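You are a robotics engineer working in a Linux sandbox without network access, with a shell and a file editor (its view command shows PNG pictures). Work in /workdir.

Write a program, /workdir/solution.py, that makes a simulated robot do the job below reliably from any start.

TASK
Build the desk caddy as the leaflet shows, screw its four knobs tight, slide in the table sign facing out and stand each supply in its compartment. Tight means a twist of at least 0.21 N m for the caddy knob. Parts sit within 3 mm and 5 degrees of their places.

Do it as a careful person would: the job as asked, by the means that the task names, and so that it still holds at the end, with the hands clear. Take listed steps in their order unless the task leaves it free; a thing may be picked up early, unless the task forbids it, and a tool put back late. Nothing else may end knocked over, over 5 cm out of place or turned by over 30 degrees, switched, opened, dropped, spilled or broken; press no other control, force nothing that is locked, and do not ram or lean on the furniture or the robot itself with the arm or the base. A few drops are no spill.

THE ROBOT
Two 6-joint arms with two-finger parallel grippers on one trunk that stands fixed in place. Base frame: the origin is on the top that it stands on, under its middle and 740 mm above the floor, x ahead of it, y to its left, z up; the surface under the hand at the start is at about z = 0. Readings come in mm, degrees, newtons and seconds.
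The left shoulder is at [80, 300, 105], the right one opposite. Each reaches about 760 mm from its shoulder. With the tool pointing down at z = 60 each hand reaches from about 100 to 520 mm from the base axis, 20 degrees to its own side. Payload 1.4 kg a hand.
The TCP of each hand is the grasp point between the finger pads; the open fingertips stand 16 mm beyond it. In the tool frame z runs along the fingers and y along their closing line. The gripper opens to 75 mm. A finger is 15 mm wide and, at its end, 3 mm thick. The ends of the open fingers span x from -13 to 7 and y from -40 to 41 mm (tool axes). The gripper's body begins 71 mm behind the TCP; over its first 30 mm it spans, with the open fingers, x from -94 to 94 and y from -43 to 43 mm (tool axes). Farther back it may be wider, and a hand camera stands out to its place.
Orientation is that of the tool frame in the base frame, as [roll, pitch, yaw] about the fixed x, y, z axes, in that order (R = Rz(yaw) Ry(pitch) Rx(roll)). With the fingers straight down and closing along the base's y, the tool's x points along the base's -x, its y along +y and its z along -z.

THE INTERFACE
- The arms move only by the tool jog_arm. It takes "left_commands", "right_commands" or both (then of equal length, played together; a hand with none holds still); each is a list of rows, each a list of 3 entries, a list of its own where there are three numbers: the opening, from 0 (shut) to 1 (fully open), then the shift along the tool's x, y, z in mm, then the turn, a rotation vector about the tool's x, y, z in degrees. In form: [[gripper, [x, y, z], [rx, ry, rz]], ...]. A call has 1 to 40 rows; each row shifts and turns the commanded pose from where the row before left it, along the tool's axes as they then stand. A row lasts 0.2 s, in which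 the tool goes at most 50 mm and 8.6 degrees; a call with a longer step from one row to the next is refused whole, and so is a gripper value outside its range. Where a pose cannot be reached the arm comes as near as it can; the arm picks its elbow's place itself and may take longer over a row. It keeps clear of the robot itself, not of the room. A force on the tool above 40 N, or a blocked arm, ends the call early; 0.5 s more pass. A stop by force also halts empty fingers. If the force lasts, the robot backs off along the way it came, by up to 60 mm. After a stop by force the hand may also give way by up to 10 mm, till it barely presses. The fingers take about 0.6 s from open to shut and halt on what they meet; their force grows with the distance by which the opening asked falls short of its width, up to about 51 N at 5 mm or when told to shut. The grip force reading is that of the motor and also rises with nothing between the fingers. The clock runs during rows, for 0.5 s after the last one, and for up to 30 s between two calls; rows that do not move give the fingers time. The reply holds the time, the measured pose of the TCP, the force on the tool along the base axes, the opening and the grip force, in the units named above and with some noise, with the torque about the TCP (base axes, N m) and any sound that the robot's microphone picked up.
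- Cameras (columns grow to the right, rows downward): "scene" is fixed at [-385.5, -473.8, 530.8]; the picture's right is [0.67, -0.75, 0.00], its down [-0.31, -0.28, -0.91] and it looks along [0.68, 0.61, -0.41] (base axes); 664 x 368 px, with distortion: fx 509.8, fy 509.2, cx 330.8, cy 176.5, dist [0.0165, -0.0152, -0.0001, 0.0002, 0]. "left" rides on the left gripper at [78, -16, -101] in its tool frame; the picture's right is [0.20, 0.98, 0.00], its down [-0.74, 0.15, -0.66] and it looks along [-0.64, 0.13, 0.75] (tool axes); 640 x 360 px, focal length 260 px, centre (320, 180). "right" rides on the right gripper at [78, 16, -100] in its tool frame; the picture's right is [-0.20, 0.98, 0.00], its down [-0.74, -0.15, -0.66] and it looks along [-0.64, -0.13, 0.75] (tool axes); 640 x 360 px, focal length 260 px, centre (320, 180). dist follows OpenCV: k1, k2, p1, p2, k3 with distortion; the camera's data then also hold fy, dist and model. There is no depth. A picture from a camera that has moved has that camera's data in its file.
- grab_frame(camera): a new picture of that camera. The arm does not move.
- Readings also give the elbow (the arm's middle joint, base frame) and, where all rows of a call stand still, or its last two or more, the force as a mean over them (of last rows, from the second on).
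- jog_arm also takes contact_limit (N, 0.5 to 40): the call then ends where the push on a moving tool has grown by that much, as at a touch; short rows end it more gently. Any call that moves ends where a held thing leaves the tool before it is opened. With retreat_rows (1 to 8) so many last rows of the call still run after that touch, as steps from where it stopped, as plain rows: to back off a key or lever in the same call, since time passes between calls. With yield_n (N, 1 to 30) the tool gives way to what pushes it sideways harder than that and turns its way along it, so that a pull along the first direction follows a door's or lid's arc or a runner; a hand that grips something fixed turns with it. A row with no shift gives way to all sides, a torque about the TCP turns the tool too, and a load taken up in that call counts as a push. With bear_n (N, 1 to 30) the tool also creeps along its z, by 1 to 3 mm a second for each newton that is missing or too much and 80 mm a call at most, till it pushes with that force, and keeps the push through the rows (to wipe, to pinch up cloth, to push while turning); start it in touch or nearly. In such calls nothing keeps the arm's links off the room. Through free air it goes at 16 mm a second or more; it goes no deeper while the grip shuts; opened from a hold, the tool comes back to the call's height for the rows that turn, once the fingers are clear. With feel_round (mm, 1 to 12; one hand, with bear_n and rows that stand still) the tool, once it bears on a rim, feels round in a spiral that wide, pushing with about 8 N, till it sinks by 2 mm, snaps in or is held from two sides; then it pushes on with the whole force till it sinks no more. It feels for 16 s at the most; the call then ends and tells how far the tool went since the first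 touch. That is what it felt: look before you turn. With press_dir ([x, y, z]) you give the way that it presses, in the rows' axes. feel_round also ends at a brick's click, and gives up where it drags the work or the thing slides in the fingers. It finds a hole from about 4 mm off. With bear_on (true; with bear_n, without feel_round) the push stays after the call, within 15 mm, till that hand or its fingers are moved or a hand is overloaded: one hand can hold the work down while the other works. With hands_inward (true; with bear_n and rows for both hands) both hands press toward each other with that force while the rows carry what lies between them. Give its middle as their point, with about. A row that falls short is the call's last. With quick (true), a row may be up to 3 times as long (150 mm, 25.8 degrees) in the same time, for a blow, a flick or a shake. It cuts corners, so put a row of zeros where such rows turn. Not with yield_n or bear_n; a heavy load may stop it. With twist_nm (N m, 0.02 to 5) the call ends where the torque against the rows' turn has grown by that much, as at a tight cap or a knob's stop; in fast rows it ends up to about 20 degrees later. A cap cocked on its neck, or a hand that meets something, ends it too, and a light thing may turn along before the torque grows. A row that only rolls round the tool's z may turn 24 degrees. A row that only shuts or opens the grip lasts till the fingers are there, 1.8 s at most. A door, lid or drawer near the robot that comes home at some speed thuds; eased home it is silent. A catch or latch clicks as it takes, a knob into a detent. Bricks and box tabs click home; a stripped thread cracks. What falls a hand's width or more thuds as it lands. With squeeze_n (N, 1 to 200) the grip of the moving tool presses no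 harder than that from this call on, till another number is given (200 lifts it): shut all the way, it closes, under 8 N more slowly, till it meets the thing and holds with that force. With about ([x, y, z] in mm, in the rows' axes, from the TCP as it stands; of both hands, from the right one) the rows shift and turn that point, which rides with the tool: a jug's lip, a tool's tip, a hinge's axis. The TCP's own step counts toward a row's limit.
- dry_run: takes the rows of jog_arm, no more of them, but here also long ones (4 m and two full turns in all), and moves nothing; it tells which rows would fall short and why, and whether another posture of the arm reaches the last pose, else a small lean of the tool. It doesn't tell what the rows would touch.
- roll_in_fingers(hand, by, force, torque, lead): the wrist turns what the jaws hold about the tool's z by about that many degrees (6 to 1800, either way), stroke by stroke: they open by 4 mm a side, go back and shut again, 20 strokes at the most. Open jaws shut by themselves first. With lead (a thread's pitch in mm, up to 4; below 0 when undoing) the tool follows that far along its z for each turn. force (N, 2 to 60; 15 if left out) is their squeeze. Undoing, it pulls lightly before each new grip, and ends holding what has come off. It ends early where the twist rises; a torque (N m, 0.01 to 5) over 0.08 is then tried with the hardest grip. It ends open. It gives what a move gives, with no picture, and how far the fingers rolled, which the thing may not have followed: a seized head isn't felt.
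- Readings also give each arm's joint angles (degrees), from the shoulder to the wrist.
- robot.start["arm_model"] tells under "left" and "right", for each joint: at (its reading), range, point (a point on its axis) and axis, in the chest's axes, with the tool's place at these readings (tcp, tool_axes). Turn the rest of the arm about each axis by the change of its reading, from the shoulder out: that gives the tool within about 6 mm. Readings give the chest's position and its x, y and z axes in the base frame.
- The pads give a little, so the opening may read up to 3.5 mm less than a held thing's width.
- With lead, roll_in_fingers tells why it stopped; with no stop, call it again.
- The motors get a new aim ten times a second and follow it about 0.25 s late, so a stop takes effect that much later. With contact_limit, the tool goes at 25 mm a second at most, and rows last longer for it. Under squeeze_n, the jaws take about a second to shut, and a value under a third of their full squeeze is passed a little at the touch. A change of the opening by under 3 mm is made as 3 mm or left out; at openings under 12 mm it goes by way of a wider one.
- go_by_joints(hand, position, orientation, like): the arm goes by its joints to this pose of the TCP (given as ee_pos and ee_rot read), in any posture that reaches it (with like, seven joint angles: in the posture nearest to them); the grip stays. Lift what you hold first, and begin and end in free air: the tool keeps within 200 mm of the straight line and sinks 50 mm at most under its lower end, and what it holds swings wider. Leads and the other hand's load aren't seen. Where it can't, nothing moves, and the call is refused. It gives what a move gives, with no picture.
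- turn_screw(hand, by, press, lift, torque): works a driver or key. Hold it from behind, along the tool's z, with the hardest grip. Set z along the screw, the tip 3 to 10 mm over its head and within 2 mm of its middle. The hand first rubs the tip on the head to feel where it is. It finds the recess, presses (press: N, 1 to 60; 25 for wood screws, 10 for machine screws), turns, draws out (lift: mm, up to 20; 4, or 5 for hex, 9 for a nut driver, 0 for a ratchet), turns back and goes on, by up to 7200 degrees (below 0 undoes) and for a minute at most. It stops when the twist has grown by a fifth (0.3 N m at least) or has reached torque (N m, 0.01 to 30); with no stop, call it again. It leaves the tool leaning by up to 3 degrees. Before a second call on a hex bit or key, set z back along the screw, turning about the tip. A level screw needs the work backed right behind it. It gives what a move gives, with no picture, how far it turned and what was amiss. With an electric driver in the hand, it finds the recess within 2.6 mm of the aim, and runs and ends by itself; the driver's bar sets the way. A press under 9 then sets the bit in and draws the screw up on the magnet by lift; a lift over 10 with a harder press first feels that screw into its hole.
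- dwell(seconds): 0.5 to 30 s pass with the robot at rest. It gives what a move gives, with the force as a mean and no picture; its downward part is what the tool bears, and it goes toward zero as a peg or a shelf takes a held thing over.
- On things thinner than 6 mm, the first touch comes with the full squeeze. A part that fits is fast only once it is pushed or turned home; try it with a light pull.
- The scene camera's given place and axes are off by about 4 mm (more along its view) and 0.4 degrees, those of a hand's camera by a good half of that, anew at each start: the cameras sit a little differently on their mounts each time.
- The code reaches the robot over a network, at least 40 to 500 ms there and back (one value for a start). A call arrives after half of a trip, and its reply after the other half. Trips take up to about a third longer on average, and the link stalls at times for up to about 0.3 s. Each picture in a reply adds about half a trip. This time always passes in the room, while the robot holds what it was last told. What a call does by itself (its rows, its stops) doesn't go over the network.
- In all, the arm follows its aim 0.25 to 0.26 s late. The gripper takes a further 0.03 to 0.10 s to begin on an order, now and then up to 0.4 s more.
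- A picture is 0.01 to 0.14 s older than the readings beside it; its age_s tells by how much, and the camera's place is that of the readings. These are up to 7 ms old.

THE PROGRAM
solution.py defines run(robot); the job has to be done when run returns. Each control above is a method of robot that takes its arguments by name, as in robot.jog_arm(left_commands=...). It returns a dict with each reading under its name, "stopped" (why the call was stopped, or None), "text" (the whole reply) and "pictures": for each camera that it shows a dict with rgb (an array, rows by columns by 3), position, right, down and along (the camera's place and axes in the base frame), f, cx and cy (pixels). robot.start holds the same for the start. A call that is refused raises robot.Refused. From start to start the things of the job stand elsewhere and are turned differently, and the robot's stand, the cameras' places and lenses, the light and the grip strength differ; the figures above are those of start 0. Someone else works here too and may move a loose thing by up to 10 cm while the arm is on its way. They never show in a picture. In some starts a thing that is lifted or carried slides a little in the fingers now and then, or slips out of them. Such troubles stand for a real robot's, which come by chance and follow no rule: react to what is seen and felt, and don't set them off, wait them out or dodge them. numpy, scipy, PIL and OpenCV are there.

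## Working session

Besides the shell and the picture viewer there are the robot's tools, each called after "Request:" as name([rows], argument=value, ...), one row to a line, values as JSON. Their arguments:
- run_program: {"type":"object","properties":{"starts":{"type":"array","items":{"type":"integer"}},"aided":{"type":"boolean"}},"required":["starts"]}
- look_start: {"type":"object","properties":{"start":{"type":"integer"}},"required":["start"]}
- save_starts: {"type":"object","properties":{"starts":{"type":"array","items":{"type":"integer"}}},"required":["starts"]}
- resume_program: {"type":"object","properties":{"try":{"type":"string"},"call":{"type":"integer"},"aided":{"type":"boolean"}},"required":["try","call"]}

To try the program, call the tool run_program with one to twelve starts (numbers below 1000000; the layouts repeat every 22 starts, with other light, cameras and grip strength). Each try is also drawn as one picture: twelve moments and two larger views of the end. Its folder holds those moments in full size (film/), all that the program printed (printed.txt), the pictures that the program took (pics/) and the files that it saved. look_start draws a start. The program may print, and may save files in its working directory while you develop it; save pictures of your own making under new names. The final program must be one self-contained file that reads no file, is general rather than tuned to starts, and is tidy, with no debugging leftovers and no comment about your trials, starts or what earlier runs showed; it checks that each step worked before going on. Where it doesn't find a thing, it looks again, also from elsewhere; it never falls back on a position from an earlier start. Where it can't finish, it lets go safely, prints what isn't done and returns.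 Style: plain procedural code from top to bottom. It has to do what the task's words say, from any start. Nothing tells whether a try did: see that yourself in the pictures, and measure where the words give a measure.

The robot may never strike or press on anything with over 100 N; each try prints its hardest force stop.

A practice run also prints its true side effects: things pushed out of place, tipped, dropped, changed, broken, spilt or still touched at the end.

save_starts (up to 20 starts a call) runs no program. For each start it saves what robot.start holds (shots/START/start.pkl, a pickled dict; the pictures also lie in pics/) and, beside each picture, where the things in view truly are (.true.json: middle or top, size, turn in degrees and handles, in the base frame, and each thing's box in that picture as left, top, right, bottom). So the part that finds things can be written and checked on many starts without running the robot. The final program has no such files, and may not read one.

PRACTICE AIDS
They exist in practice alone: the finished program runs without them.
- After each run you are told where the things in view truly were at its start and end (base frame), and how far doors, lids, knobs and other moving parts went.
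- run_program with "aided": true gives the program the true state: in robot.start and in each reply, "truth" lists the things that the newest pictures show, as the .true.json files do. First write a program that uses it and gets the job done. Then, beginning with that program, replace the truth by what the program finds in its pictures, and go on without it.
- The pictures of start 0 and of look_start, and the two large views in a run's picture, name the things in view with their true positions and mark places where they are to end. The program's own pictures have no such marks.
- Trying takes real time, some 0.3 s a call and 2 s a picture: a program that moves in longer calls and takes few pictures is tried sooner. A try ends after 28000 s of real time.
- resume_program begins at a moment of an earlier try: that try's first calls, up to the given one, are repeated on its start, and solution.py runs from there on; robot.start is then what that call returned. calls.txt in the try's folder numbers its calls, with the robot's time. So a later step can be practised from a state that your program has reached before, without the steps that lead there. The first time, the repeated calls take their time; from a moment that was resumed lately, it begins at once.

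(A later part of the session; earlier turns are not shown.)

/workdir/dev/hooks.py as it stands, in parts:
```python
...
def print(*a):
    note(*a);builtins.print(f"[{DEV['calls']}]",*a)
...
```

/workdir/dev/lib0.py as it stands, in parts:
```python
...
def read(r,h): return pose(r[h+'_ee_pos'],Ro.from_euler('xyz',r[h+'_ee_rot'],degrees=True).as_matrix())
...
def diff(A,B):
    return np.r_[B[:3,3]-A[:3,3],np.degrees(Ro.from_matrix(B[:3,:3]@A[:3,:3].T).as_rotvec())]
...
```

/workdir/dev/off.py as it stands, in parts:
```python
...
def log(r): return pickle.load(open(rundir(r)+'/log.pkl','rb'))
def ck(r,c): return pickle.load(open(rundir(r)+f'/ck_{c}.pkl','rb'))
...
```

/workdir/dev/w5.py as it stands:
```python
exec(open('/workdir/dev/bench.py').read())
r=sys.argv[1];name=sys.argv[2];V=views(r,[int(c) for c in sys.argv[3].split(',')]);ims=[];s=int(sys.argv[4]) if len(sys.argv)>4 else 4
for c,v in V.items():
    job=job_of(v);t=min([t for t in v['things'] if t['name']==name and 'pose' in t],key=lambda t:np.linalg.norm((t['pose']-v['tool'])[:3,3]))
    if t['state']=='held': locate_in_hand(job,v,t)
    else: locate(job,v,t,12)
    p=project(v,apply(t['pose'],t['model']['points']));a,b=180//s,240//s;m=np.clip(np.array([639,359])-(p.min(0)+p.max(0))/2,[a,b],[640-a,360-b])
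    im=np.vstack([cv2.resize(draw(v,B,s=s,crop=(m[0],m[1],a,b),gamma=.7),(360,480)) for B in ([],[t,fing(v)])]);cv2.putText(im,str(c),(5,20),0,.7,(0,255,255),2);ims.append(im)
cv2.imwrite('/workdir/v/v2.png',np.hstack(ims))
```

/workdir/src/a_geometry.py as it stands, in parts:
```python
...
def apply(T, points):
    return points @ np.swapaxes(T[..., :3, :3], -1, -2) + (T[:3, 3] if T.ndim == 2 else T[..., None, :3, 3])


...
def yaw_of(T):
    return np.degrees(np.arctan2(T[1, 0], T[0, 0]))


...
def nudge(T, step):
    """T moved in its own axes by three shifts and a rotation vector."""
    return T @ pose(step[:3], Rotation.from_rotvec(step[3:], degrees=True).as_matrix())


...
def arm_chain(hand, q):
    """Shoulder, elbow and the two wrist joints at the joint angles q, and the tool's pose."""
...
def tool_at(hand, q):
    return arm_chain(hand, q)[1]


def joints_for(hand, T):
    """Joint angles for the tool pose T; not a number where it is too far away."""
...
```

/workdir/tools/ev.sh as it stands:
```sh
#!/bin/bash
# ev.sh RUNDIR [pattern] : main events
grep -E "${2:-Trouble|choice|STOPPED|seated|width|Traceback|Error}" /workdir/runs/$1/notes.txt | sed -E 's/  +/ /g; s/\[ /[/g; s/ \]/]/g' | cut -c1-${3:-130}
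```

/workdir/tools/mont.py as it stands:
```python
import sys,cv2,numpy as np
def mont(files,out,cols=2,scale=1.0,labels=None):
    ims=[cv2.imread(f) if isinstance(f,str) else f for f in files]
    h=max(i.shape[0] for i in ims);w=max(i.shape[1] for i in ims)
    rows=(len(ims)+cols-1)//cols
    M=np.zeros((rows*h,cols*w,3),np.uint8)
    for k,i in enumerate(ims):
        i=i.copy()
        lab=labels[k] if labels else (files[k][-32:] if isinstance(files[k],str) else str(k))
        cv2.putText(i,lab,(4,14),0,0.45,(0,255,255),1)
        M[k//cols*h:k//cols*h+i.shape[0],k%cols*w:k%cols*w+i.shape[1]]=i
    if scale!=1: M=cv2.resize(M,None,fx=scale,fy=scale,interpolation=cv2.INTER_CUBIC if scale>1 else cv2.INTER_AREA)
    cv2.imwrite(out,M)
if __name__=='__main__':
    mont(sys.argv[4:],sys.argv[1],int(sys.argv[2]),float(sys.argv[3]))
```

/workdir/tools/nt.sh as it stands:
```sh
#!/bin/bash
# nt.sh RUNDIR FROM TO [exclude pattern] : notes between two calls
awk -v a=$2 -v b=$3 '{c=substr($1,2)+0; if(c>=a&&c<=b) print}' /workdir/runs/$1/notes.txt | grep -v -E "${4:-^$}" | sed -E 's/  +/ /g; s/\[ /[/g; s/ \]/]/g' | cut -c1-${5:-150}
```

```bash
cd /workdir && python3 dev/w5.py 032_start113 "upper divider" 496,509,526,543 3 2>&1 | tail -5; python3 - <<'EOF'
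exec(open('/workdir/dev/off.py').read())
Lg=log('032_start113')
for l in Lg:
    if l[0]=='drive' and 494<=l[1]<=501: print(l[1],l[2],'aim',l[4][-1] if len(l[4]) else None,'got',l[6], 'lag',l[4][-1]-l[6])
    if l[0]=='call' and 494<=l[1]<=531 and l[4].get('truth'): print(l[1],[(t['name'],t['centre'],t.get('yaw'),t.get('tilt')) for t in l[4]['truth'] if 'upper' in t['name'] or 'base' in t['name']])
j=ck('032_start113',491);print(j['error'],j['caddy']['pose'][:3,3],yaw_of(j['caddy']['pose']))
for l in log('032_start116'):
    if l[0]=='drive' and l[1]==38: a=l[4][-1]
    if l[0]=='call' and l[1]==40:
        T=tool_at('right',a)
        for row in l[3]['right_commands']:
            T=nudge(T,np.r_[row[1],row[2]]);q=joints_for('right',T);J,_=arm_chain('right',q);print(q,T[:3,3],'wrist',J[-2],J[-1],'cam',apply(T,np.array([78,16,-100.])))
EOF
```

```text
494 [('caddy base', [228.0, 212.0, 40.0], 147.0, 0), ('upper divider', [228.0, 211.0, 105.0], -123.0, 4)]
495 [('caddy base', [228.0, 212.0, 40.0], 147.0, 0), ('upper divider', [228.0, 211.0, 109.0], -123.0, 5)]
495 right aim [72.73 32.9  62.7  51.58 98.25 10.53] got [72.72 34.05 62.33 51.96 98.43 10.56] lag [ 0.   -1.15  0.36 -0.38 -0.17 -0.03]
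496 [('caddy base', [228.0, 212.0, 40.0], 147.0, 0), ('upper divider', [228.0, 211.0, 109.0], -123.0, 5)]
497 [('caddy base', [228.0, 212.0, 40.0], 147.0, 0), ('upper divider', [227.0, 210.0, 101.0], -123.0, 5)]
497 right aim [72.76 32.75 64.71 49.83 98.36 10.66] got [72.82 33.68 64.68 50.12 98.61 10.74] lag [-0.06 -0.93  0.03 -0.29 -0.25 -0.08]
498 [('caddy base', [228.0, 211.0, 40.0], 147.0, 0), ('upper divider', [226.0, 207.0, 107.0], -123.0, 2)]
498 right aim [72.37 37.5  56.14 58.01 97.08 10.92] got [72.39 37.19 56.16 58.23 97.14 10.61] lag [-0.01  0.31 -0.02 -0.22 -0.07  0.3 ]
499 [('caddy base', [228.0, 211.0, 40.0], 147.0, 0), ('upper divider', [226.0, 207.0, 106.0], -124.0, 1)]
499 right aim [72.37 37.5  56.14 58.01 97.08 10.92] got [72.41 37.25 56.28 58.19 97.22 11.35] lag [-0.03  0.25 -0.14 -0.18 -0.14 -0.43]
500 [('caddy base', [228.0, 211.0, 40.0], 147.0, 0), ('upper divider', [226.0, 208.0, 106.0], -124.0, 1)]
500 right aim [72.26 38.48 54.97 58.19 97.02 10.82] got [72.39 37.3  56.25 58.06 97.23 11.32] lag [-0.12  1.18 -1.28  0.13 -0.21 -0.5 ]
501 [('caddy base', [228.0, 211.0, 40.0], 147.0, 0), ('upper divider', [227.0, 210.0, 125.0], -124.0, 2)]
501 right aim [72.26 39.94 47.75 63.96 97.02 10.82] got [72.3  38.74 49.56 63.   97.19 11.12] lag [-0.04  1.2  -1.81  0.95 -0.17 -0.3 ]
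502 [('caddy base', [228.0, 211.0, 40.0], 147.0, 0), ('upper divider', [227.0, 210.0, 131.0], -124.0, 2)]
503 [('caddy base', [228.0, 211.0, 40.0], 147.0, 0), ('upper divider', [227.0, 210.0, 127.0], -123.0, 1)]
504 [('caddy base', [228.0, 211.0, 40.0], 147.0, 0), ('upper divider', [227.0, 210.0, 127.0], -123.0, 1)]
505 [('caddy base', [228.0, 211.0, 40.0], 147.0, 0), ('upper divider', [227.0, 209.0, 123.0], -123.0, 0)]
506 [('caddy base', [228.0, 211.0, 40.0], 147.0, 0), ('upper divider', [227.0, 210.0, 103.0], -123.0, 3)]
507 [('caddy base', [228.0, 211.0, 40.0], 147.0, 0), ('upper divider', [227.0, 210.0, 103.0], -123.0, 3)]
508 [('caddy base', [228.0, 211.0, 40.0], 147.0, 0), ('upper divider', [227.0, 209.0, 109.0], -123.0, 5)]
509 [('caddy base', [228.0, 211.0, 40.0], 147.0, 0), ('upper divider', [227.0, 209.0, 109.0], -123.0, 5)]
510 [('caddy base', [228.0, 211.0, 40.0], 147.0, 0), ('upper divider', [228.0, 210.0, 105.0], -123.0, 5)]
511 [('caddy base', [228.0, 211.0, 40.0], 147.0, 0), ('upper divider', [227.0, 209.0, 104.0], -123.0, 5)]
512 [('caddy base', [228.0, 211.0, 40.0], 147.0, 0), ('upper divider', [227.0, 206.0, 106.0], -123.0, 2)]
513 [('caddy base', [228.0, 211.0, 40.0], 147.0, 0), ('upper divider', [228.0, 204.0, 106.0], -124.0, 1)]
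514 [('caddy base', [228.0, 211.0, 40.0], 147.0, 0), ('upper divider', [229.0, 207.0, 104.0], -124.0, 1)]
515 [('caddy base', [228.0, 211.0, 40.0], 147.0, 0), ('upper divider', [229.0, 209.0, 126.0], -124.0, 2)]
516 [('caddy base', [228.0, 211.0, 40.0], 147.0, 0), ('upper divider', [228.0, 210.0, 111.0], -124.0, 4)]
517 [('caddy base', [228.0, 211.0, 40.0], 147.0, 0), ('upper divider', [228.0, 210.0, 111.0], -124.0, 4)]
518 [('caddy base', [228.0, 211.0, 40.0], 147.0, 0), ('upper divider', [229.0, 212.0, 103.0], -123.0, 4)]
519 [('caddy base', [228.0, 211.0, 40.0], 147.0, 0), ('upper divider', [232.0, 216.0, 101.0], -123.0, 2)]
520 [('caddy base', [228.0, 211.0, 40.0], 147.0, 0), ('upper divider', [232.0, 214.0, 103.0], -124.0, 2)]
521 [('caddy base', [228.0, 211.0, 40.0], 147.0, 0), ('upper divider', [232.0, 214.0, 100.0], -124.0, 2)]
522 [('caddy base', [228.0, 211.0, 40.0], 147.0, 0), ('upper divider', [231.0, 210.0, 123.0], -124.0, 2)]
523 [('caddy base', [228.0, 211.0, 40.0], 147.0, 0), ('upper divider', [228.0, 211.0, 110.0], -123.0, 5)]
524 [('caddy base', [228.0, 211.0, 40.0], 147.0, 0), ('upper divider', [228.0, 211.0, 110.0], -123.0, 5)]
525 [('caddy base', [228.0, 211.0, 40.0], 147.0, 0), ('upper divider', [227.0, 210.0, 110.0], -123.0, 5)]
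526 [('caddy base', [228.0, 211.0, 40.0], 147.0, 0), ('upper divider', [227.0, 210.0, 110.0], -123.0, 5)]
527 [('caddy base', [228.0, 211.0, 40.0], 147.0, 0), ('upper divider', [228.0, 209.0, 104.0], -123.0, 6)]
528 [('caddy base', [228.0, 211.0, 40.0], 147.0, 0), ('upper divider', [226.0, 206.0, 108.0], -123.0, 3)]
529 [('caddy base', [228.0, 211.0, 40.0], 147.0, 0), ('upper divider', [226.0, 206.0, 106.0], -124.0, 2)]
530 [('caddy base', [228.0, 211.0, 40.0], 147.0, 0), ('upper divider', [227.0, 206.0, 106.0], -124.0, 2)]
531 [('caddy base', [228.0, 211.0, 40.0], 147.0, 0), ('upper divider', [229.0, 209.0, 126.0], -124.0, 2)]
{'left': array([-1.36, -0.56,  0.25,  1.15,  0.44, -2.37,  0.47,  0.85, -0.83]), 'right': array([ 1.49,  0.02,  1.34, -3.61,  0.04,  2.52, -0.47, -0.85,  0.17])} [226.74 217.69   3.2 ] 148.30602548631543
[ 16.77  -1.47 106.78  80.37 122.36 -93.19] [ 334.71 -348.93  171.81] wrist [ 314.1  -223.41  362.07] [ 307.08 -225.53  288.43] cam [ 339.4  -361.1   298.97]
[ 25.22  -2.4  107.47  80.43 122.46 -90.68] [ 334.02 -310.64  173.12] wrist [ 296.24 -188.75  362.99] [ 289.82 -191.77  289.33] cam [ 336.64 -323.    300.32]
[ 33.66  -3.33 108.16  80.48 122.56 -88.17] [ 328.1  -273.51  174.3 ] wrist [ 273.78 -157.63  363.85] [ 268.08 -161.42  290.17] cam [ 328.83 -286.79  301.43]
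[ 42.11  -4.27 108.85  80.53 122.66 -85.66] [ 317.27 -238.22  175.36] wrist [ 247.38 -130.64  364.64] [ 242.49 -135.06  290.94] cam [ 316.45 -253.11  302.31]
[ 50.55  -5.2  109.54  80.58 122.75 -83.14] [ 301.92 -205.41  176.29] wrist [ 217.76 -108.26  365.36] [ 213.73 -113.16  291.63] cam [ 300.05 -222.51  302.95]
[ 59.    -6.13 110.23  80.63 122.85 -80.63] [ 282.53 -175.64  177.09] wrist [185.69 -90.83 366.01] [182.55 -96.06 292.26] cam [ 280.23 -195.42  303.36]
[ 67.44  -7.07 110.92  80.69 122.95 -78.12] [ 259.64 -149.37  177.77] wrist [151.97 -78.58 366.59] [149.73 -83.99 292.82] cam [ 257.63 -172.18  303.53]
[ 75.89  -8.   111.61  80.74 123.05 -75.6 ] [ 233.85 -126.99  178.32] wrist [117.42 -71.61 367.1 ] [116.05 -77.05 293.31] cam [ 232.93 -153.03  303.46]
[ 84.33  -8.93 112.3   80.79 123.15 -73.09] [ 205.77 -108.77  178.74] wrist [ 82.84 -69.89 367.54] [ 82.31 -75.23 293.73] cam [ 206.8  -138.07  303.16]
[ 92.78  -9.87 112.99  80.84 123.24 -70.58] [176.07 -94.9  179.04] wrist [ 49.   -73.28 367.91] [ 49.25 -78.39 294.09] cam [ 179.9  -127.31  302.63]
[101.22 -10.8  113.68  80.89 123.34 -68.07] [145.38 -85.47 179.21] wrist [ 16.65 -81.52 368.21] [ 17.6  -86.29 294.37] cam [ 152.87 -120.68  301.86]
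[109.67 -11.73 114.37  80.94 123.44 -65.55] [114.35 -80.47 179.25] wrist [-13.54 -94.25 368.44] [-11.98 -98.59 294.59] cam [ 126.29 -117.98  300.87]
[118.11 -12.67 115.06  81.   123.54 -63.04] [ 83.6  -79.82 179.17] wrist [ -40.96 -111.01  368.61] [ -38.91 -114.86  294.74] cam [ 100.72 -118.96  299.65]
[118.11 -12.67 115.06  81.   123.54 -63.04] [ 83.6  -79.82 179.17] wrist [ -40.96 -111.01  368.61] [ -38.91 -114.86  294.74] cam [ 100.72 -118.96  299.65]
```

View /workdir/v/v2.png

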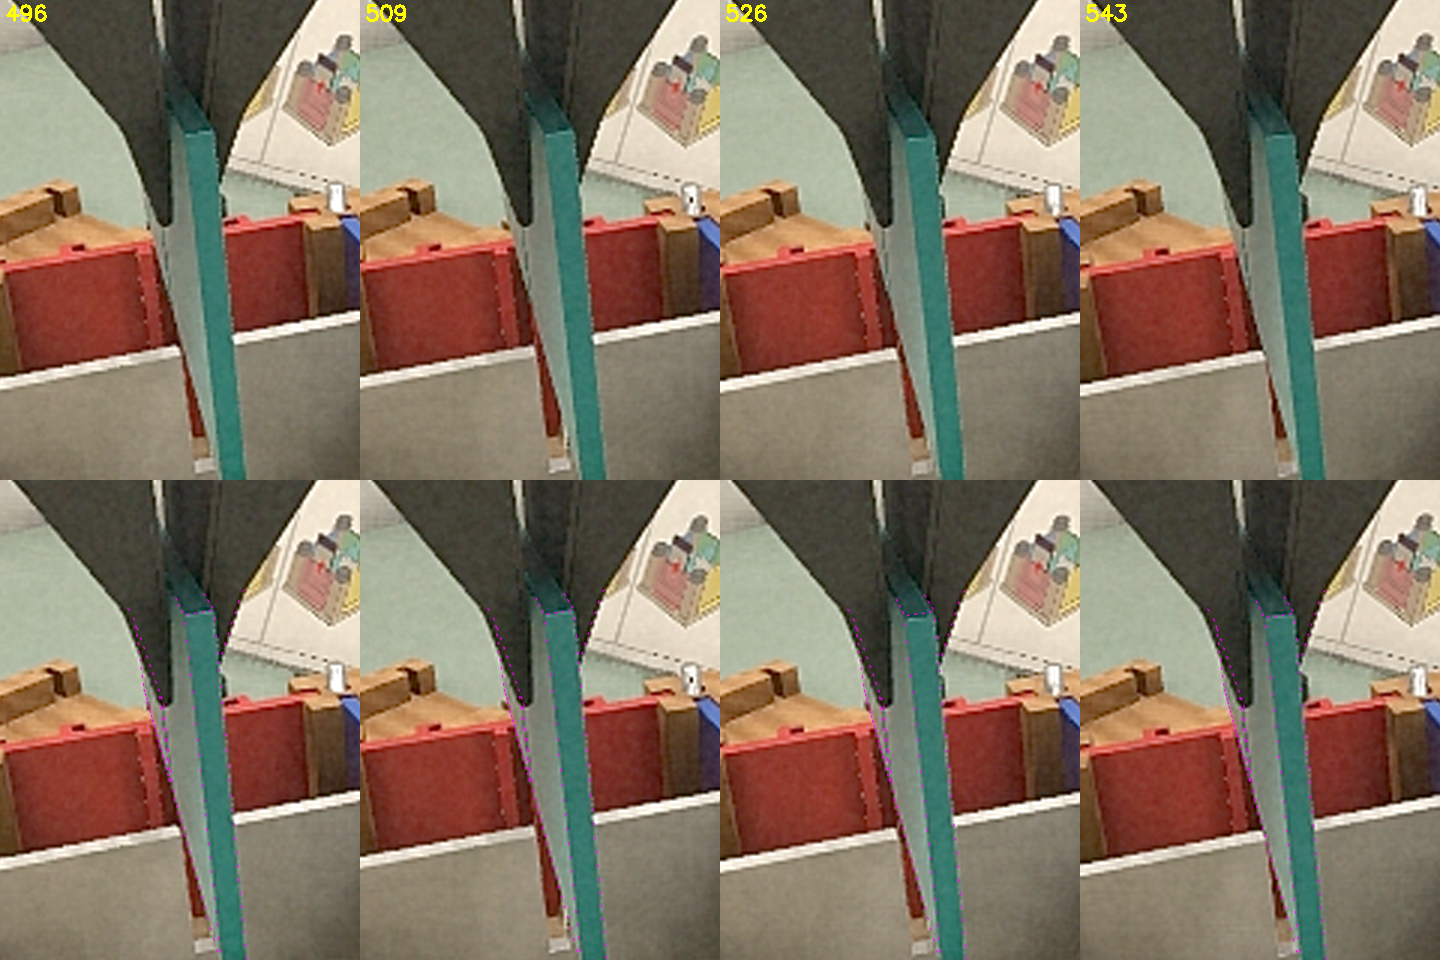

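```bash
cd /workdir && tools/nt.sh 032_start111 268 372 "signs|settle|locate|in hand|CHECK|direct" 130 | grep -v "reach miss" | head -90
```

```text
[272 487s] line up miss [4.19 -2.01 -3.2 0.01 0.33 -0.38]
[274 490s] line up miss [-0.23 0.04 -2.54 -0.41 0.83 0.02]
[275 493s] corners -2.0 [0.76 1.04] [-5.75 1.99] [1.4, -7.2, 2.3]
[276 495s] corners 6.12 [3.45 3.89] [2.27 0.23] [2.9, -6.6, 5.0]
[277 499s] corners 5.17 [0.99 2.22] [2.51 0.26] [3.7, -9.4, 5.8]
[278 500s] corners 4.72 [1.31 2.42] [3.26 0.2] [2.5, -6.2, 4.8]
[279 502s] lower 74.6 [2.48 0.3 85.41 0.64 -1.76 -0.72] [-2.9, 7.0, -3.9]
[281 504s] line up miss [-1.39 -1.07 -0.16 -0.5 0.11 -0.23]
[283 507s] line up miss [0.2 -0.43 -0.07 0.13 -0.11 0.05]
[284 510s] corners -1.71 [-0.16 0.] [-4.62 3.56] [1.8, -6.4, 1.7]
[285 512s] corners 3.01 [2.28 2.47] [1.11 4.12] [-1.3, 6.5, -3.4]
[286 516s] corners 1.72 [2.96 2.16] [-0.45 2.38] [0.8, -3.5, 1.2]
[287 517s] corners 0.7 [1.73 1.18] [-0.68 2.15] [-0.6, 2.1, -0.7]
[288 519s] lower 74.6 [0.43 2.06 84.17 0.52 -1.81 -0.37] [-2.6, 6.1, -3.3]
[290 522s] line up miss [2.39 1.88 1.06 -0.06 -0.1 0.48]
[292 525s] line up miss [0.38 -0.66 -0.13 -0.11 -0.13 -0.16]
[293 527s] corners -0.92 [0.12 0.45] [-2.9 4.23] [-0.4, -1.3, 0.1]
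[294 532s] corners -0.28 [2.07 2.44] [1.68 7.5] [-2.4, 4.8, -3.0]
[295 534s] lower 74.6 [0.66 2.63 84.16 0.77 3.22 -0.34] [-3.7, 10.5, -5.9]
[297 536s] line up miss [-0.24 -0.77 -1.86 -0.37 -0.02 -0.09]
[298 538s] corners -2.16 [-0.26 -0.29] [-5.37 3.29] [3.0, -5.5, 2.4]
[299 541s] corners 2.38 [3.09 3.34] [1.42 4.89] [-2.4, 8.4, -3.9]
[300 544s] corners 3.26 [3.28 1.71] [1.12 3.43] [1.0, 1.8, 0.0]
[301 546s] corners 2.16 [2.68 1.84] [-1.05 1.1] [-1.7, 6.5, -3.1]
[302 548s] lower 74.6 [0.47 1.64 84.81 0.77 -1.6 -0.54] [-2.4, 7.3, -4.0]
[304 551s] line up miss [4.58 1.49 4.13 0.45 -0.55 0.24]
[306 553s] line up miss [0.09 -0.23 0.5 -0.16 0.22 0.37]
[307 556s] corners -1.15 [-0.06 -0.09] [-6.97 0.9] [3.4, -7.9, 2.4]
[308 558s] corners 5.92 [3.61 3.62] [2.32 0.25] [1.1, -6.6, 3.7]
[309 562s] corners 6.35 [1.36 2.03] [2.96 0.2] [3.3, -6.3, 4.4]
[310 564s] corners 5.51 [2.55 3.03] [3.63 0.05] [3.3, -6.3, 4.6]
[311 566s] lower 74.6 [2.59 -0.37 84.01 0.86 -1.87 -0.34] [-2.0, 6.3, -2.2]
[313 568s] line up miss [-0.98 -1.39 -2.44 0.18 -0.2 -0.29]
[315 570s] line up miss [-0.26 -1.5 2.66 0.26 0.1 0.22]
[317 573s] line up miss [0.14 0.05 -0.3 0.1 -0.43 -0.16]
[318 575s] corners -2.25 [1.07 0.83] [0.01 9.54] [2.3, -6.2, 3.9]
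[319 580s] corners -2.4 [2.09 1.71] [-0.27 9.91] [-0.9, 1.0, 0.3]
[320 582s] lower 74.6 [0.38 0.27 79.33 0.64 -6.06 -0.35] [0.7, -0.6, 0.2]
[322 584s] line up miss [0.98 1.46 5.93 0.33 -0.54 -0.01]
[324 587s] line up miss [-0.13 -0.87 2.18 -0.02 0.02 0.07]
[325 590s] corners -1.14 [0.82 0.7] [-2.44 5.09] [2.8, -7.4, 4.3]
[326 594s] corners -0.55 [1.95 1.95] [0.56 6.61] [-2.4, 7.6, -4.1]
[327 596s] lower 74.6 [0.13 3.27 79.85 0.61 3.66 0.03] [-2.2, 6.6, -4.2]
[329 598s] line up miss [0.34 -1.44 -3.82 -0.22 0.18 0.1]
[331 600s] line up miss [-0.09 -0.95 -1.63 -0.01 0.25 -0.16]
[333 603s] line up miss [-0.44 0.34 -1.88 0.05 0.16 -0.24]
[334 606s] corners -2.19 [0.96 0.44] [-0.49 8.9] [0.5, -4.4, 3.6]
[335 610s] corners -2.54 [0.81 0.22] [-0.51 9.87] [0.7, 0.2, 0.2]
[336 612s] lower 74.6 [0.37 -1.73 80.08 0.38 -6.18 -0.39] [-2.7, 6.3, -2.6]
[336 612s] Trouble: the red wall does not go in
[337 613s] choice build left red wall 1.13 31.34 [0. -54.] 0.0
[342 618s] line up miss [4.48 -2.79 3.91 0.01 -0.49 -0.18]
[344 621s] line up miss [0.29 -0.11 -3.11 0.18 -0.07 -0.15]
[346 624s] line up miss [0.08 1.17 -2.57 -0.21 -0.1 0.02]
[348 626s] line up miss [-1.35 -0.69 -1.2 -0.02 0.86 0.22]
[349 630s] corners -1.58 [0.52 0.5] [-8.31 0.09] [2.5, -7.8, 2.8]
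[350 632s] corners 2.81 [0.79 0.98] [-13.74 -12.31] [1.9, -7.5, 2.4]
[351 634s] corners 1.67 [0.51 0.59] [-14.9 -14.65] [1.8, -7.6, 1.3]
[352 635s] lower 44.67 [1.55 0.47 43.14 0. 0.15 -0.05] [2.1, -7.4, 1.9]
[353 636s] lower 35.73 [1.71 0.64 32.75 0. 0.15 -0.05] [1.3, -8.8, 1.4]
[354 638s] lower 26.8 [1.53 0.58 24.56 0. 0.15 -0.05] [2.7, -8.2, 0.4]
[355 639s] lower 17.87 [2.14 0.63 15.73 0.01 0.05 -0.05] [2.1, -6.5, 1.9]
[356 641s] lower 8.93 [2.56 0.74 8.6 0.09 -0.25 -0.09] [1.8, -6.4, 1.1]
[357 642s] lower -3.0 [3. 0.83 0.16 0.27 -0.64 -0.08] [2.5, -7.6, 2.7]
[361 646s] seated red wall 0.94 0.94 [-0.88 -0.63 1.3 -0.44 -0.9 -0.19]
[361 646s] choice slide_caddy right post 3.75 15.0 [254.61 -156.06] -150.69
[370 671s] width 23.2 24
```

```bash
cd /workdir && cat > dev/fr1.py <<'EOF'
exec(open('/workdir/dev/off.py').read())
D=[]
for r in sorted(glob.glob('/workdir/runs/032*'))+sorted(glob.glob('/workdir/runs/028*')):
    try: Lg=pickle.load(open(r+'/log.pkl','rb'))
    except Exception as e: continue
    R={l[1]:l for l in Lg if l[0]=='call'};out=[]
    for l in Lg:
        if l[0]=='drive':
            c=R.get(l[1]);out.append(dict(run=r.split('/')[-1],call=l[1],hand=l[2],a=l[3],path=l[4].reshape(-1,6),q0=l[5],q=l[6],opt=l[7],stop=l[8],F=c[4].get(l[2]+'_wrist_force') if c else None,w=c[4].get(l[2]+'_gripper_width') if c else None,rows=len(c[3].get(l[2]+'_commands',[])) if c else 0))
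    D+=out;print(r,len(out))
pickle.dump(D,open('/workdir/dev/drives.pkl','wb'))
EOF
python3 dev/fr1.py
```

```text
/workdir/runs/032_start110 813
/workdir/runs/032_start111 875
/workdir/runs/032_start113 530
/workdir/runs/032_start116 22
/workdir/runs/032_start120 912
/workdir/runs/032_start123 771
/workdir/runs/028_start0 616
/workdir/runs/028_start1 567
/workdir/runs/028_start10 339
/workdir/runs/028_start13 300
/workdir/runs/028_start15 433
/workdir/runs/028_start3 310
```

```bash
cd /workdir && cat > dev/fr2.py <<'EOF'
exec(open('/workdir/dev/off.py').read())
D=pickle.load(open('/workdir/dev/drives.pkl','rb'))
import collections
G=collections.defaultdict(list)
last={}
for d in D:
    key=(d['run'],d['hand']);A=np.vstack([d['a'],d['path']]);run=last.get(key,np.zeros(6))
    for s in np.diff(A,axis=0): run=np.where(s*run>=0,run+s,s)
    last[key]=run
    if len(d['path']) and not d['stop'] and not d['opt']:
        G[key].append(np.r_[A[-1],A[-1]-d['q'],run,A[-1]-A[-2],tool_at(d['hand'],d['q'])[2,3]])
def torques(q):
    s=np.radians;p=q[:,1]+q[:,2]+q[:,3]-180
    w=-np.sin(s(p))*0.15*1.2;e=w+np.sin(s(q[:,1]+q[:,2]-13.76))*.252*2.2;sh=e+np.sin(s(q[:,1]))*.264*3.7
    return np.c_[0*w,sh,e,w,np.sin(s(q[:,4]-90))*.15*1.2*np.cos(s(p)),0*w]
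for key,R in G.items():
    R=np.array(R)
    if len(R)<80: continue
    tq=torques(R[:,:6]);line=f'{key[0][:12]:13s}{key[1][0]} '
    for j in range(6):
        m=(np.abs(R[:,12+j])>1.2)&(np.abs(R[:,18+j])<1.2);sg=np.sign(R[m,12+j]);t=tq[m,j];t0=[0,.6,.5,0,0,0][j]
        Xm=np.c_[np.ones(m.sum()),sg]
        if j in(1,2,3): Xm=np.c_[Xm,t-t0,sg*(np.abs(t)-t0)]
        x=least_squares(lambda x:Xm@x-R[m,6+j],np.zeros(Xm.shape[1]),loss='cauchy',f_scale=.1).x
        line+=f"|{' '.join(f'{v:5.2f}' for v in x)} ~{np.median(np.abs(Xm@x-R[m,6+j])):.2f}"
    print(line)
import matplotlib;matplotlib.use('Agg');import matplotlib.pyplot as plt
fig,ax=plt.subplots(3,4,figsize=(16,10))
for c,key in enumerate([('032_start111','left'),('032_start111','right'),('032_start120','left'),('032_start123','left')]):
    R=np.array(G[key]);tq=torques(R[:,:6])
    for r,j in enumerate((1,2,3)):
        m=(np.abs(R[:,12+j])>1.2);ax[r,c].scatter(tq[m,j],R[m,6+j],c=np.sign(R[m,12+j])*np.where(np.abs(R[m,18+j])<1.2,1,.4),cmap='bwr',s=10);ax[r,c].set_ylim(-1.8,1.8);ax[r,c].grid();ax[r,c].set_title(f'{key} j{j}')
plt.tight_layout();plt.savefig('/workdir/v/v1.png',dpi=90)
EOF
python3 dev/fr2.py
```

```text
032_start110 l | 0.13  0.33 ~0.17|-0.02  0.50  0.00  0.55 ~0.27| 0.15  0.55 -0.78 -1.43 ~0.30| 0.15  0.57 -2.20 -0.03 ~0.27|-0.07  0.31 ~0.14|-0.16  0.35 ~0.19
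032_start111 l |-0.28  0.19 ~0.18|-0.31  0.65 -0.76  0.51 ~0.49| 0.73  2.01 -0.33 -9.24 ~0.37| 0.29  0.21 -1.94  1.83 ~0.44| 0.03  0.46 ~0.23|-0.38  0.40 ~0.19
032_start111 r |-0.12  0.28 ~0.16|-0.37  0.56 -0.20  0.53 ~0.22| 0.24  0.62 -4.28 -1.15 ~0.20| 0.03  0.29  0.83 -0.87 ~0.23| 0.05  0.39 ~0.13| 0.05  0.38 ~0.26
032_start113 l | 0.07  0.27 ~0.21|-0.34  0.46 -0.15  0.89 ~0.21| 0.07  0.21 -0.21  3.23 ~0.16|-0.06  0.20  1.24  2.88 ~0.12| 0.00  0.31 ~0.15| 0.22  0.38 ~0.22
032_start113 r | 0.03  0.38 ~0.11|-0.01  0.45  0.47  0.66 ~0.28| 0.04  0.61 -1.99  1.08 ~0.33| 0.31 -0.07 -7.89  7.44 ~0.36| 0.13  0.39 ~0.14|-0.44  0.30 ~0.26
032_start120 l | 0.10  0.23 ~0.10|-0.33  0.25  0.16  0.60 ~0.27| 0.29  0.41 -5.57  0.42 ~0.29|-0.26  0.47  6.90 -2.94 ~0.17|-0.01  0.56 ~0.27| 0.16  0.23 ~0.16
032_start120 r |-0.14  0.23 ~0.22|-0.05  0.51  0.02  0.75 ~0.25| 0.75 -0.37 -10.46 10.78 ~0.36| 0.38  0.44 -4.73  5.69 ~0.24| 0.01  0.36 ~0.20|-0.01  0.29 ~0.24
032_start123 l |-0.32  0.17 ~0.24|-0.24  0.52 -0.56  0.60 ~0.40| 0.23 -0.09  1.55  9.26 ~0.59|-0.31  0.79  4.14 -2.49 ~0.31| 0.60  0.99 ~0.43| 0.84  0.31 ~0.46
032_start123 r |-0.11  0.36 ~0.13| 0.01  0.42 -1.12  0.85 ~0.46| 0.14  0.51 -2.88 -1.75 ~0.53| 0.44  0.66 -1.04 -0.77 ~0.33|-0.06  0.46 ~0.17| 0.32  0.24 ~0.20
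028_start0   l |-0.33  0.16 ~0.27| 0.36  0.46 -0.44  0.32 ~0.18|-0.31  0.36 -3.99  3.70 ~0.25| 0.38  0.61  1.96  1.39 ~0.25| 0.17  0.27 ~0.18|-0.34  0.33 ~0.30
028_start0   r | 0.36  0.07 ~0.24| 0.26  0.70  0.45  0.91 ~0.27| 0.77  0.52 -5.13 -0.60 ~0.41|-0.34  0.37  1.27  1.51 ~0.25| 0.10 -0.16 ~0.55| 0.10  0.32 ~0.28
028_start1   r |-0.16  0.75 ~0.49|-0.69  0.40  0.95  0.96 ~0.53|-0.15  1.26 -1.35 -9.25 ~0.64| 0.05  0.31 14.24  1.69 ~0.75| 0.14  0.38 ~0.60|-0.06  0.69 ~0.60
028_start10  l |-0.58 -0.30 ~0.13| 0.36  0.62 -0.03  0.98 ~0.13| 0.00  0.38 -0.90 -1.12 ~0.18| 0.03  0.49 -2.58 -1.05 ~0.20|-0.05  0.40 ~0.18|-0.56 -0.30 ~0.17
028_start10  r |-0.11  0.17 ~0.11| 0.03  0.54  0.02  0.53 ~0.08|-0.14  0.57 -0.76 -0.47 ~0.21| 0.10  0.47  0.12 -0.42 ~0.16| 0.03  0.33 ~0.12| 0.01  0.33 ~0.16
028_start13  l | 0.19  0.40 ~0.26|-0.31  0.22  0.48  0.69 ~0.18| 0.30  0.60 -6.22 -0.72 ~0.17| 0.51  0.42 -5.38 -1.29 ~0.28| 0.06  0.46 ~0.16| 0.47  0.51 ~0.33
028_start15  l | 0.01  0.34 ~0.22|-0.14  0.63 -0.40  1.18 ~0.27|-0.98  0.43  1.05  3.20 ~0.18| 1.05  0.34 -0.47 13.32 ~0.27| 0.00  0.42 ~0.13| 0.16  0.44 ~0.17
028_start15  r | 0.04  0.27 ~0.10| 0.27  0.37  0.40  0.26 ~0.26|-0.06  0.65 -1.84 -2.27 ~0.27| 0.22  0.06 -0.28  3.25 ~0.23|-0.00  0.37 ~0.18|-0.35  0.03 ~0.29
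028_start3   l | 0.26  0.20 ~0.21| 0.33  0.53  1.00  1.81 ~0.20|-0.52  0.29 -2.38  0.13 ~0.23| 0.43  0.25 -4.61  1.06 ~0.27| 0.13  0.39 ~0.10| 0.07  0.36 ~0.22Traceback (most recent call last):
  File "/workdir/dev/fr2.py", line 27, in <module>
    import matplotlib;matplotlib.use('Agg');import matplotlib.pyplot as plt
    ^^^^^^^^^^^^^^^^^
ModuleNotFoundError: No module named 'matplotlib'
```

```bash
cd /workdir && cat > dev/fr2.py <<'EOF'
exec(open('/workdir/dev/off.py').read())
D=pickle.load(open('/workdir/dev/drives.pkl','rb'))
import collections
G=collections.defaultdict(list)
last={};seg=collections.Counter();prev={}
for d in D:
    key=(d['run'],d['hand']);A=np.vstack([d['a'],d['path']]);run=last.get(key,np.zeros(6))
    if key in prev and np.abs(prev[key]-d['a']).max()>1e-6: seg[key]+=1
    prev[key]=A[-1]
    for s in np.diff(A,axis=0): run=np.where(s*run>=0,run+s,s)
    last[key]=run
    if len(d['path']) and not d['stop'] and not d['opt']:
        G[key+(seg[key],)].append(np.r_[A[-1],d['q'],run,A[-1]-A[-2],tool_at(d['hand'],d['q'])[2,3]])
def torques(q):
    s=np.radians;p=q[:,1]+q[:,2]+q[:,3]-180
    w=-np.sin(s(p))*0.15*1.2+.03;e=w+np.sin(s(q[:,1]+q[:,2]-13.76))*.252*2.2;sh=e+np.sin(s(q[:,1]))*.264*3.7
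    return np.c_[0*w,sh,e,w,np.sin(s(q[:,4]-90))*.15*1.2*np.cos(s(p)),0*w]
print(sorted([(k[0][4:],k[1][0],k[2],len(v)) for k,v in G.items() if len(v)>60]))
for key,R in G.items():
    R=np.array(R);h=key[1]
    if len(R)<100: continue
    tq=torques(R[:,:6]);m=(np.abs(R[:,12:18])>2.2)&(np.abs(R[:,18:24])<1.3);sg=np.sign(R[:,12:18]);T=tool_at(h,R[:,:6])
    def res(x):
        a=joints_for(h,nudge(np.eye(4),x[:6])@T);F=x[6:12]+np.abs(tq)*[0,x[12],0,0,0,0]
        return np.nan_to_num((a-R[:,6:12]-F*sg-tq*[0,x[13],x[14],0,0,0]))*m
    x=least_squares(lambda x:res(x).ravel(),np.r_[np.zeros(6),[.3]*6,.5,0,0],loss='cauchy',f_scale=.1).x;r=res(x)
    print(key[0][:12],h[0],key[2],len(R),'D',x[:6].round(1),'F',x[6:12],x[12:].round(2),'mad',np.array([np.median(np.abs(r[m[:,j],j])) for j in range(6)]))
EOF
python3 dev/fr2.py
```

```text
[('start0', 'l', 1, 159), ('start0', 'l', 3, 104), ('start0', 'r', 1, 83), ('start1', 'r', 0, 146), ('start1', 'r', 1, 62), ('start10', 'l', 0, 148), ('start10', 'r', 0, 108), ('start110', 'l', 0, 312), ('start110', 'l', 4, 62), ('start110', 'l', 5, 105), ('start111', 'l', 0, 302), ('start111', 'r', 0, 263), ('start111', 'r', 1, 61), ('start113', 'l', 0, 258), ('start113', 'r', 0, 243), ('start120', 'l', 0, 171), ('start120', 'r', 0, 235), ('start120', 'r', 3, 89), ('start120', 'r', 4, 100), ('start123', 'l', 0, 81), ('start123', 'l', 3, 155), ('start123', 'r', 0, 150), ('start123', 'r', 2, 69), ('start13', 'l', 0, 190), ('start15', 'l', 0, 171), ('start15', 'l', 3, 117), ('start3', 'l', 0, 213)]
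032_start110 l 0 312 D [ 0.5 -0.1 -0.1  0.   0.1  0. ] F [0.31 0.19 0.52 0.57 0.3  0.36] [0.53 0.05 0.03] mad [0.17 0.16 0.17 0.17 0.11 0.2 ]
032_start110 l 5 105 D [ 1.1 -0.2  0.9  0.1 -0.1  0.4] F [ 0.22 -0.12  0.34 -0.1   0.32  0.26] [ 1.04 -0.25  0.06] mad [0.1  0.14 0.37 0.21 0.29 0.18]
032_start111 l 0 302 D [-1.4 -2.9 -0.9 -0.   0.1  0. ] F [0.24 0.15 0.71 0.44 0.53 0.3 ] [ 0.93  0.14 -0.03] mad [0.09 0.34 0.27 0.39 0.15 0.16]
032_start111 r 0 263 D [-0.5 -0.6 -0.1 -0.1  0.2  0.2] F [0.29 0.13 0.53 0.25 0.35 0.32] [ 0.76 -0.29 -0.34] mad [0.13 0.14 0.19 0.16 0.21 0.18]
032_start113 l 0 258 D [ 0.5  1.  -0.7  0.1 -0.  -0.1] F [ 0.28 -0.01  0.42  0.39  0.31  0.43] [ 0.93 -0.29  0.04] mad [0.13 0.24 0.17 0.13 0.15 0.18]
032_start113 r 0 243 D [-0.6 -0.4  1.8  0.   0.1 -0.1] F [0.32 0.05 0.79 0.56 0.43 0.68] [ 0.7   0.12 -0.56] mad [0.13 0.36 0.33 0.45 0.1  0.25]
032_start120 l 0 171 D [-1.   0.5  0.5 -0.2  0.2 -0.2] F [0.35 0.51 0.55 0.54 0.82 0.52] [ 0.34 -0.47  0.31] mad [0.11 0.25 0.23 0.18 0.32 0.21]
032_start120 r 0 235 D [-0.  -0.2 -2.  -0.1 -0.1  0.1] F [0.24 0.01 0.53 0.56 0.44 0.29] [ 0.66  0.21 -0.31] mad [0.18 0.19 0.23 0.19 0.09 0.16]
032_start120 r 4 100 D [-2.7  0.4  2.1  0.3  0.3  0.3] F [ 0.52  0.43 -0.33  0.91  0.44  0.24] [ 0.61 -0.07  1.26] mad [0.1  0.17 0.25 0.21 0.07 0.25]
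032_start123 r 0 150 D [ 0.4 -1.2 -1.5 -0.2 -0.   0.1] F [0.2  0.25 0.61 0.31 0.49 0.2 ] [-0.25  0.46 -0.22] mad [0.08 0.16 0.23 0.2  0.2  0.2 ]
032_start123 l 3 155 D [-6.4  0.   7.5 -0.9  0.7 -1.7] F [0.29 0.25 0.39 0.43 0.48 0.36] [ 0.58 -0.42 -0.17] mad [0.09 0.17 0.24 0.26 0.05 0.09]
028_start0 l 1 159 D [-1.8 -0.9 -1.  -0.  -0.1 -0.1] F [0.2  0.39 0.49 0.43 0.09 0.51] [ 0.14 -0.17  0.04] mad [0.16 0.11 0.22 0.18 0.14 0.36]
028_start0 l 3 104 D [-4.4 -2.  -0.3 -0.  -0.2 -0.5] F [0.15 0.18 0.71 0.51 0.37 0.57] [ 0.52  0.06 -0.65] mad [0.07 0.12 0.19 0.17 0.08 0.18]
028_start1 r 0 146 D [ 1.6  0.3  0.2  0.1 -0.  -0. ] F [0.08 0.51 0.63 0.37 0.3  0.27] [ 0.17 -0.28 -0.18] mad [0.09 0.19 0.23 0.22 0.1  0.3 ]
028_start10 l 0 148 D [-1.5  1.   0.1  0.1  0.  -0.2] F [0.03 0.08 0.32 0.47 0.55 0.38] [0.78 0.39 0.06] mad [0.19 0.15 0.19 0.19 0.1  0.23]
028_start10 r 0 108 D [-0.5 -0.1 -0.1  0.   0.1  0. ] F [0.25 0.14 0.52 0.46 0.34 0.36] [ 0.69 -0.03 -0.13] mad [0.05 0.1  0.2  0.13 0.07 0.14]
028_start13 l 0 190 D [-0.3  1.8 -1.2  0.1  0.  -0.2] F [0.13 0.17 0.62 0.28 0.48 0.25] [ 0.64 -0.51 -0.05] mad [0.13 0.34 0.17 0.26 0.12 0.22]
028_start15 l 0 171 D [-2.   1.5 -2.4  0.2  0.1 -0.1] F [0.31 0.18 0.59 0.41 0.55 0.49] [ 0.51 -0.24 -0.02] mad [0.06 0.13 0.15 0.19 0.1  0.21]
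028_start15 l 3 117 D [-3.  -2.4 -6.4  0.   0.2  0.3] F [1.28 0.92 0.69 0.47 0.37 1.49] [-1.76 -1.8   0.52] mad [0.16 0.08 0.16 0.24 0.   0.37]
028_start3 l 0 213 D [-1.3 -0.8 -0.4 -0.1  0.3  0.2] F [ 0.02 -0.07  0.23  0.18  0.2   0.37] [ 0.72  0.44 -0.1 ] mad [0.1  0.14 0.24 0.28 0.19 0.22]
```

```bash
cd /workdir && tools/ev.sh 032_start111 "Trouble|choice|STOPPED|PULLED|pull " 130 | tail -32; tools/nt.sh 032_start111 1105 1152 "signs|CHECK|direct" 150; python3 - <<'EOF'
exec(open('/workdir/dev/off.py').read())
for l in log('032_start111'):
    if l[0]=='call' and 1118<=l[1]<=1135 and l[2]=='jog_arm':
        t=l[4]['text'];h='left' if 'left_commands' in l[3] else 'right';print(l[1],h,l[4][h+'_joint angles'],[x for x in t.split('\n') if 'reach' in x])
EOF
```

```text
[708 1277s] choice build right lower divider 1.13 0.0 [0. 0.] 0.0
[739 1323s] choice build right upper divider 0.84 10.0 [0. 0.] 90.0
[770 1374s] choice build right knob 0.63 0.0 [-54. -54.] 15.0
[792 1411s] pull [0.9 5.98 0.9 5.98]
[855 1545s] STOPPED jog_arm stopped in row 31 (right hand): the torque grew by the amount asked; the commanded pose is now the mea
[868 1563s] PULLED [0.14 0.17 0.2 0.28 0.29 0.33 0.4] 0.1
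[871 1567s] choice build right knob 0.77 0.0 [54. 54.] -165.0
[897 1612s] pull [0.89 5.74 0.89 5.74]
[970 1762s] STOPPED jog_arm stopped in row 33 (right hand): the torque grew by the amount asked; the commanded pose is now the mea
[984 1784s] PULLED [0.2 0.23 0.24 0.31 0.36] 0.08
[987 1788s] choice build right knob 2.04 0.0 [54. -54.] -60.0
[1012 1828s] pull [0.82 5.89 0.82 5.91]
[1093 1987s] STOPPED jog_arm stopped in row 26 (right hand): the torque grew by the amount asked; the commanded pose is now the me
[1109 2010s] PULLED [0.11 0.17 0.23 0.3 0.31 0.4] 0.09
[1112 2014s] choice relay left knob 3.6 20.0 [161.62 -144.85] 73.82
[1122 2054s] Trouble: a pose is out of reach
[1123 2057s] choice relay left knob 3.67 20.0 [133.71 -93.95] 79.23
[1124 2084s] Trouble: a pose is out of reach
[1125 2087s] choice relay left knob 4.04 20.0 [151.2 -133.81] -62.62
[1128 2119s] Trouble: a pose is out of reach
[1129 2121s] choice relay left knob 4.27 20.0 [132.65 -102.98] -149.31
[1130 2150s] Trouble: a pose is out of reach
[1131 2152s] choice relay left knob 4.05 20.0 [155.26 -112.99] -21.46
[1132 2181s] Trouble: a pose is out of reach
[1133 2183s] choice relay left knob 4.22 20.0 [172.97 -105.11] 82.38
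[1150 2237s] Trouble: the hand does not settle over the knob
[1151 2239s] choice relay left knob 4.52 20.0 [112.96 -33.59] -78.84
[1168 2291s] Trouble: the hand does not settle over the knob
[1169 2294s] choice relay left knob 4.82 20.0 [387.98 -109.36] 45.74
[1186 2347s] Trouble: the hand does not settle over the knob
[1187 2350s] choice relay left knob 4.26 20.0 [113.68 -72.2] -89.03
[1192 2383s] Trouble: a pose is out of reach
[1105 2005s] turn 3.5 False 0.26 [-2.8, -0.2, 9.2] 25.9 17.75
[1106 2006s] turn 3.5 False 0.32 [-1.9, 0.0, 9.8] 25.9 17.71
[1107 2007s] turn 3.5 False 0.39 [-4.2, 1.1, 7.9] 25.9 17.66
[1108 2009s] turn 3.5 False 0.4 [-2.2, -0.4, 8.0] 25.9 17.61
[1109 2010s] turn 3.5 False 0.49 [-1.4, -0.4, 9.9] 25.9 17.28
[1109 2010s] PULLED [0.11 0.17 0.23 0.3 0.31 0.4] 0.09
[1112 2014s] choice relay left knob 3.6 20.0 [161.62 -144.85] 73.82
[1115 2044s] locate knob 0.79 0.92 [-4.04 -1.58 -0.91 -0.18 -0.21 -0.]
[1115 2044s] reach miss [10.1 9.59 -5.93 -0.07 0.98 -1.52]
[1117 2047s] locate knob 0.79 0.93 [-1.24 -0.37 -0.52 0.01 0.09 0.]
[1117 2047s] reach miss [4.09 9.63 4.63 -0.64 0.17 -0.3]
[1119 2050s] locate knob 0.77 0.93 [0.3 0.23 0.56 0.19 0.18 0.]
[1119 2050s] reach miss [1.59 -1.03 5.41 0.18 0.63 0.]
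[1121 2053s] locate knob 0.72 0.93 [0.15 0. 0.27 0.04 -0.09 0.]
[1121 2053s] reach miss [2.01 -1.67 4.72 0.51 0.02 -0.48]
[1122 2054s] Trouble: a pose is out of reach
[1123 2057s] choice relay left knob 3.67 20.0 [133.71 -93.95] 79.23
[1124 2084s] Trouble: a pose is out of reach
[1125 2087s] choice relay left knob 4.04 20.0 [151.2 -133.81] -62.62
[1127 2118s] locate knob 0.85 0.94 [4.83 -1.28 0.03 -0.22 0.3 -0.]
[1127 2118s] reach miss [-1.06 -7.47 -15.87 -1.04 -0.14 -0.18]
[1128 2119s] Trouble: a pose is out of reach
[1129 2121s] choice relay left knob 4.27 20.0 [132.65 -102.98] -149.31
[1130 2150s] Trouble: a pose is out of reach
[1131 2152s] choice relay left knob 4.05 20.0 [155.26 -112.99] -21.46
[1132 2181s] Trouble: a pose is out of reach
[1133 2183s] choice relay left knob 4.22 20.0 [172.97 -105.11] 82.38
[1135 2212s] locate knob 0.77 0.93 [-1.31 0.04 0.38 0.35 -0.19 0.]
[1135 2212s] reach miss [0.48 0.25 -13.74 0.22 -0.31 -0.14]
[1137 2215s] locate knob 0.79 0.93 [-2.37 0.43 -0.84 0.06 -0.02 0.]
[1137 2215s] reach miss [-3.63 6.27 -12.79 -0.23 -1.55 0.31]
[1139 2218s] locate knob 0.73 0.93 [-0.02 -0.48 -0.13 -0.03 -0.13 0.]
[1139 2218s] reach miss [0.19 4.91 -10.37 0.4 -0.68 0.18]
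[1141 2222s] locate knob 0.79 0.95 [-0.1 -0.26 -0.52 -0.21 0.26 -0.]
[1141 2222s] reach miss [-2.76 5.36 -12.29 0.13 -0.9 0.34]
[1143 2224s] locate knob 0.79 0.94 [0.18 0.28 0.18 0.28 -0.14 0.]
[1143 2224s] reach miss [-3.1 5.17 -12.39 0.57 -1.44 0.05]
[1145 2228s] locate knob 0.78 0.93 [-0.16 0.08 -0.17 -0.11 0.02 0.]
[1145 2228s] reach miss [-3.84 6.3 -13.93 0.32 -1.22 0.13]
[1147 2231s] locate knob 0.76 0.95 [-0.02 -0.19 0.02 0.12 0.19 0.]
[1147 2231s] reach miss [-1.73 5.46 -11.11 0.27 -1.09 0.3]
[1149 2234s] locate knob 0.81 0.93 [0.11 0.31 0.12 -0.35 -0.39 0.]
[1149 2234s] reach miss [-2.86 5.42 -11.74 0.84 -0.66 -0.05]
[1150 2237s] Trouble: the hand does not settle over the knob
[1151 2239s] choice relay left knob 4.52 20.0 [112.96 -33.59] -78.84
1118 left [81.1, 46.2, 0.0, 57.8, 62.0, 73.5, -49.8] []
1120 left [80.9, 45.9, 0.0, 58.0, 62.0, 72.9, -49.6] []
1122 left [80.9, 45.9, 0.0, 58.2, 61.4, 72.9, -49.6] ['left hand out of reach, approached as far as the arm can: row 2 (row 2: the arm would meet the other arm; short by 5.0 mm and 0.0 degrees)']
1123 left [81.1, 49.7, 0.0, 35.0, 80.2, 72.9, -49.4] []
1124 left [83.5, 42.8, 0.0, 58.9, 59.1, 88.1, -3.1] ["left hand out of reach, approached as far as the arm can: row 8 (row 8: the arm would meet the robot's body; short by 6.0 mm and 7.0 degrees)"]
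1125 left [83.5, 46.8, 0.0, 33.2, 79.1, 88.1, -3.1] []
1126 left [83.5, 37.9, 0.0, 67.9, 51.2, 87.7, -3.3] []
1128 left [83.5, 37.9, 0.0, 67.9, 51.2, 87.7, -3.3] ["left hand out of reach, approached as far as the arm can: row 1 (row 1: the arm would meet the robot's body; short by 13.0 mm and 1.0 degrees)"]
1129 left [83.3, 38.4, 0.0, 49.6, 67.8, 87.6, -3.5] []
1130 left [85.0, 42.8, 0.0, 55.2, 65.0, 103.0, 51.3] ["left hand out of reach, approached as far as the arm can: row 9 (row 9: the arm would meet the robot's body; short by 5.0 mm and 4.0 degrees)"]
1131 left [85.1, 50.5, 0.0, 27.8, 84.8, 103.0, 51.3] []
1132 left [84.2, 43.4, 0.0, 57.3, 59.8, 95.4, 20.2] ["left hand out of reach, approached as far as the arm can: row 5 (row 5: the arm would meet the robot's body; short by 5.0 mm and 3.0 degrees)"]
1133 left [84.1, 49.0, 0.0, 28.7, 81.3, 95.3, 20.1] []
1134 left [81.4, 39.7, 0.0, 65.2, 54.0, 81.0, -19.6] []
```

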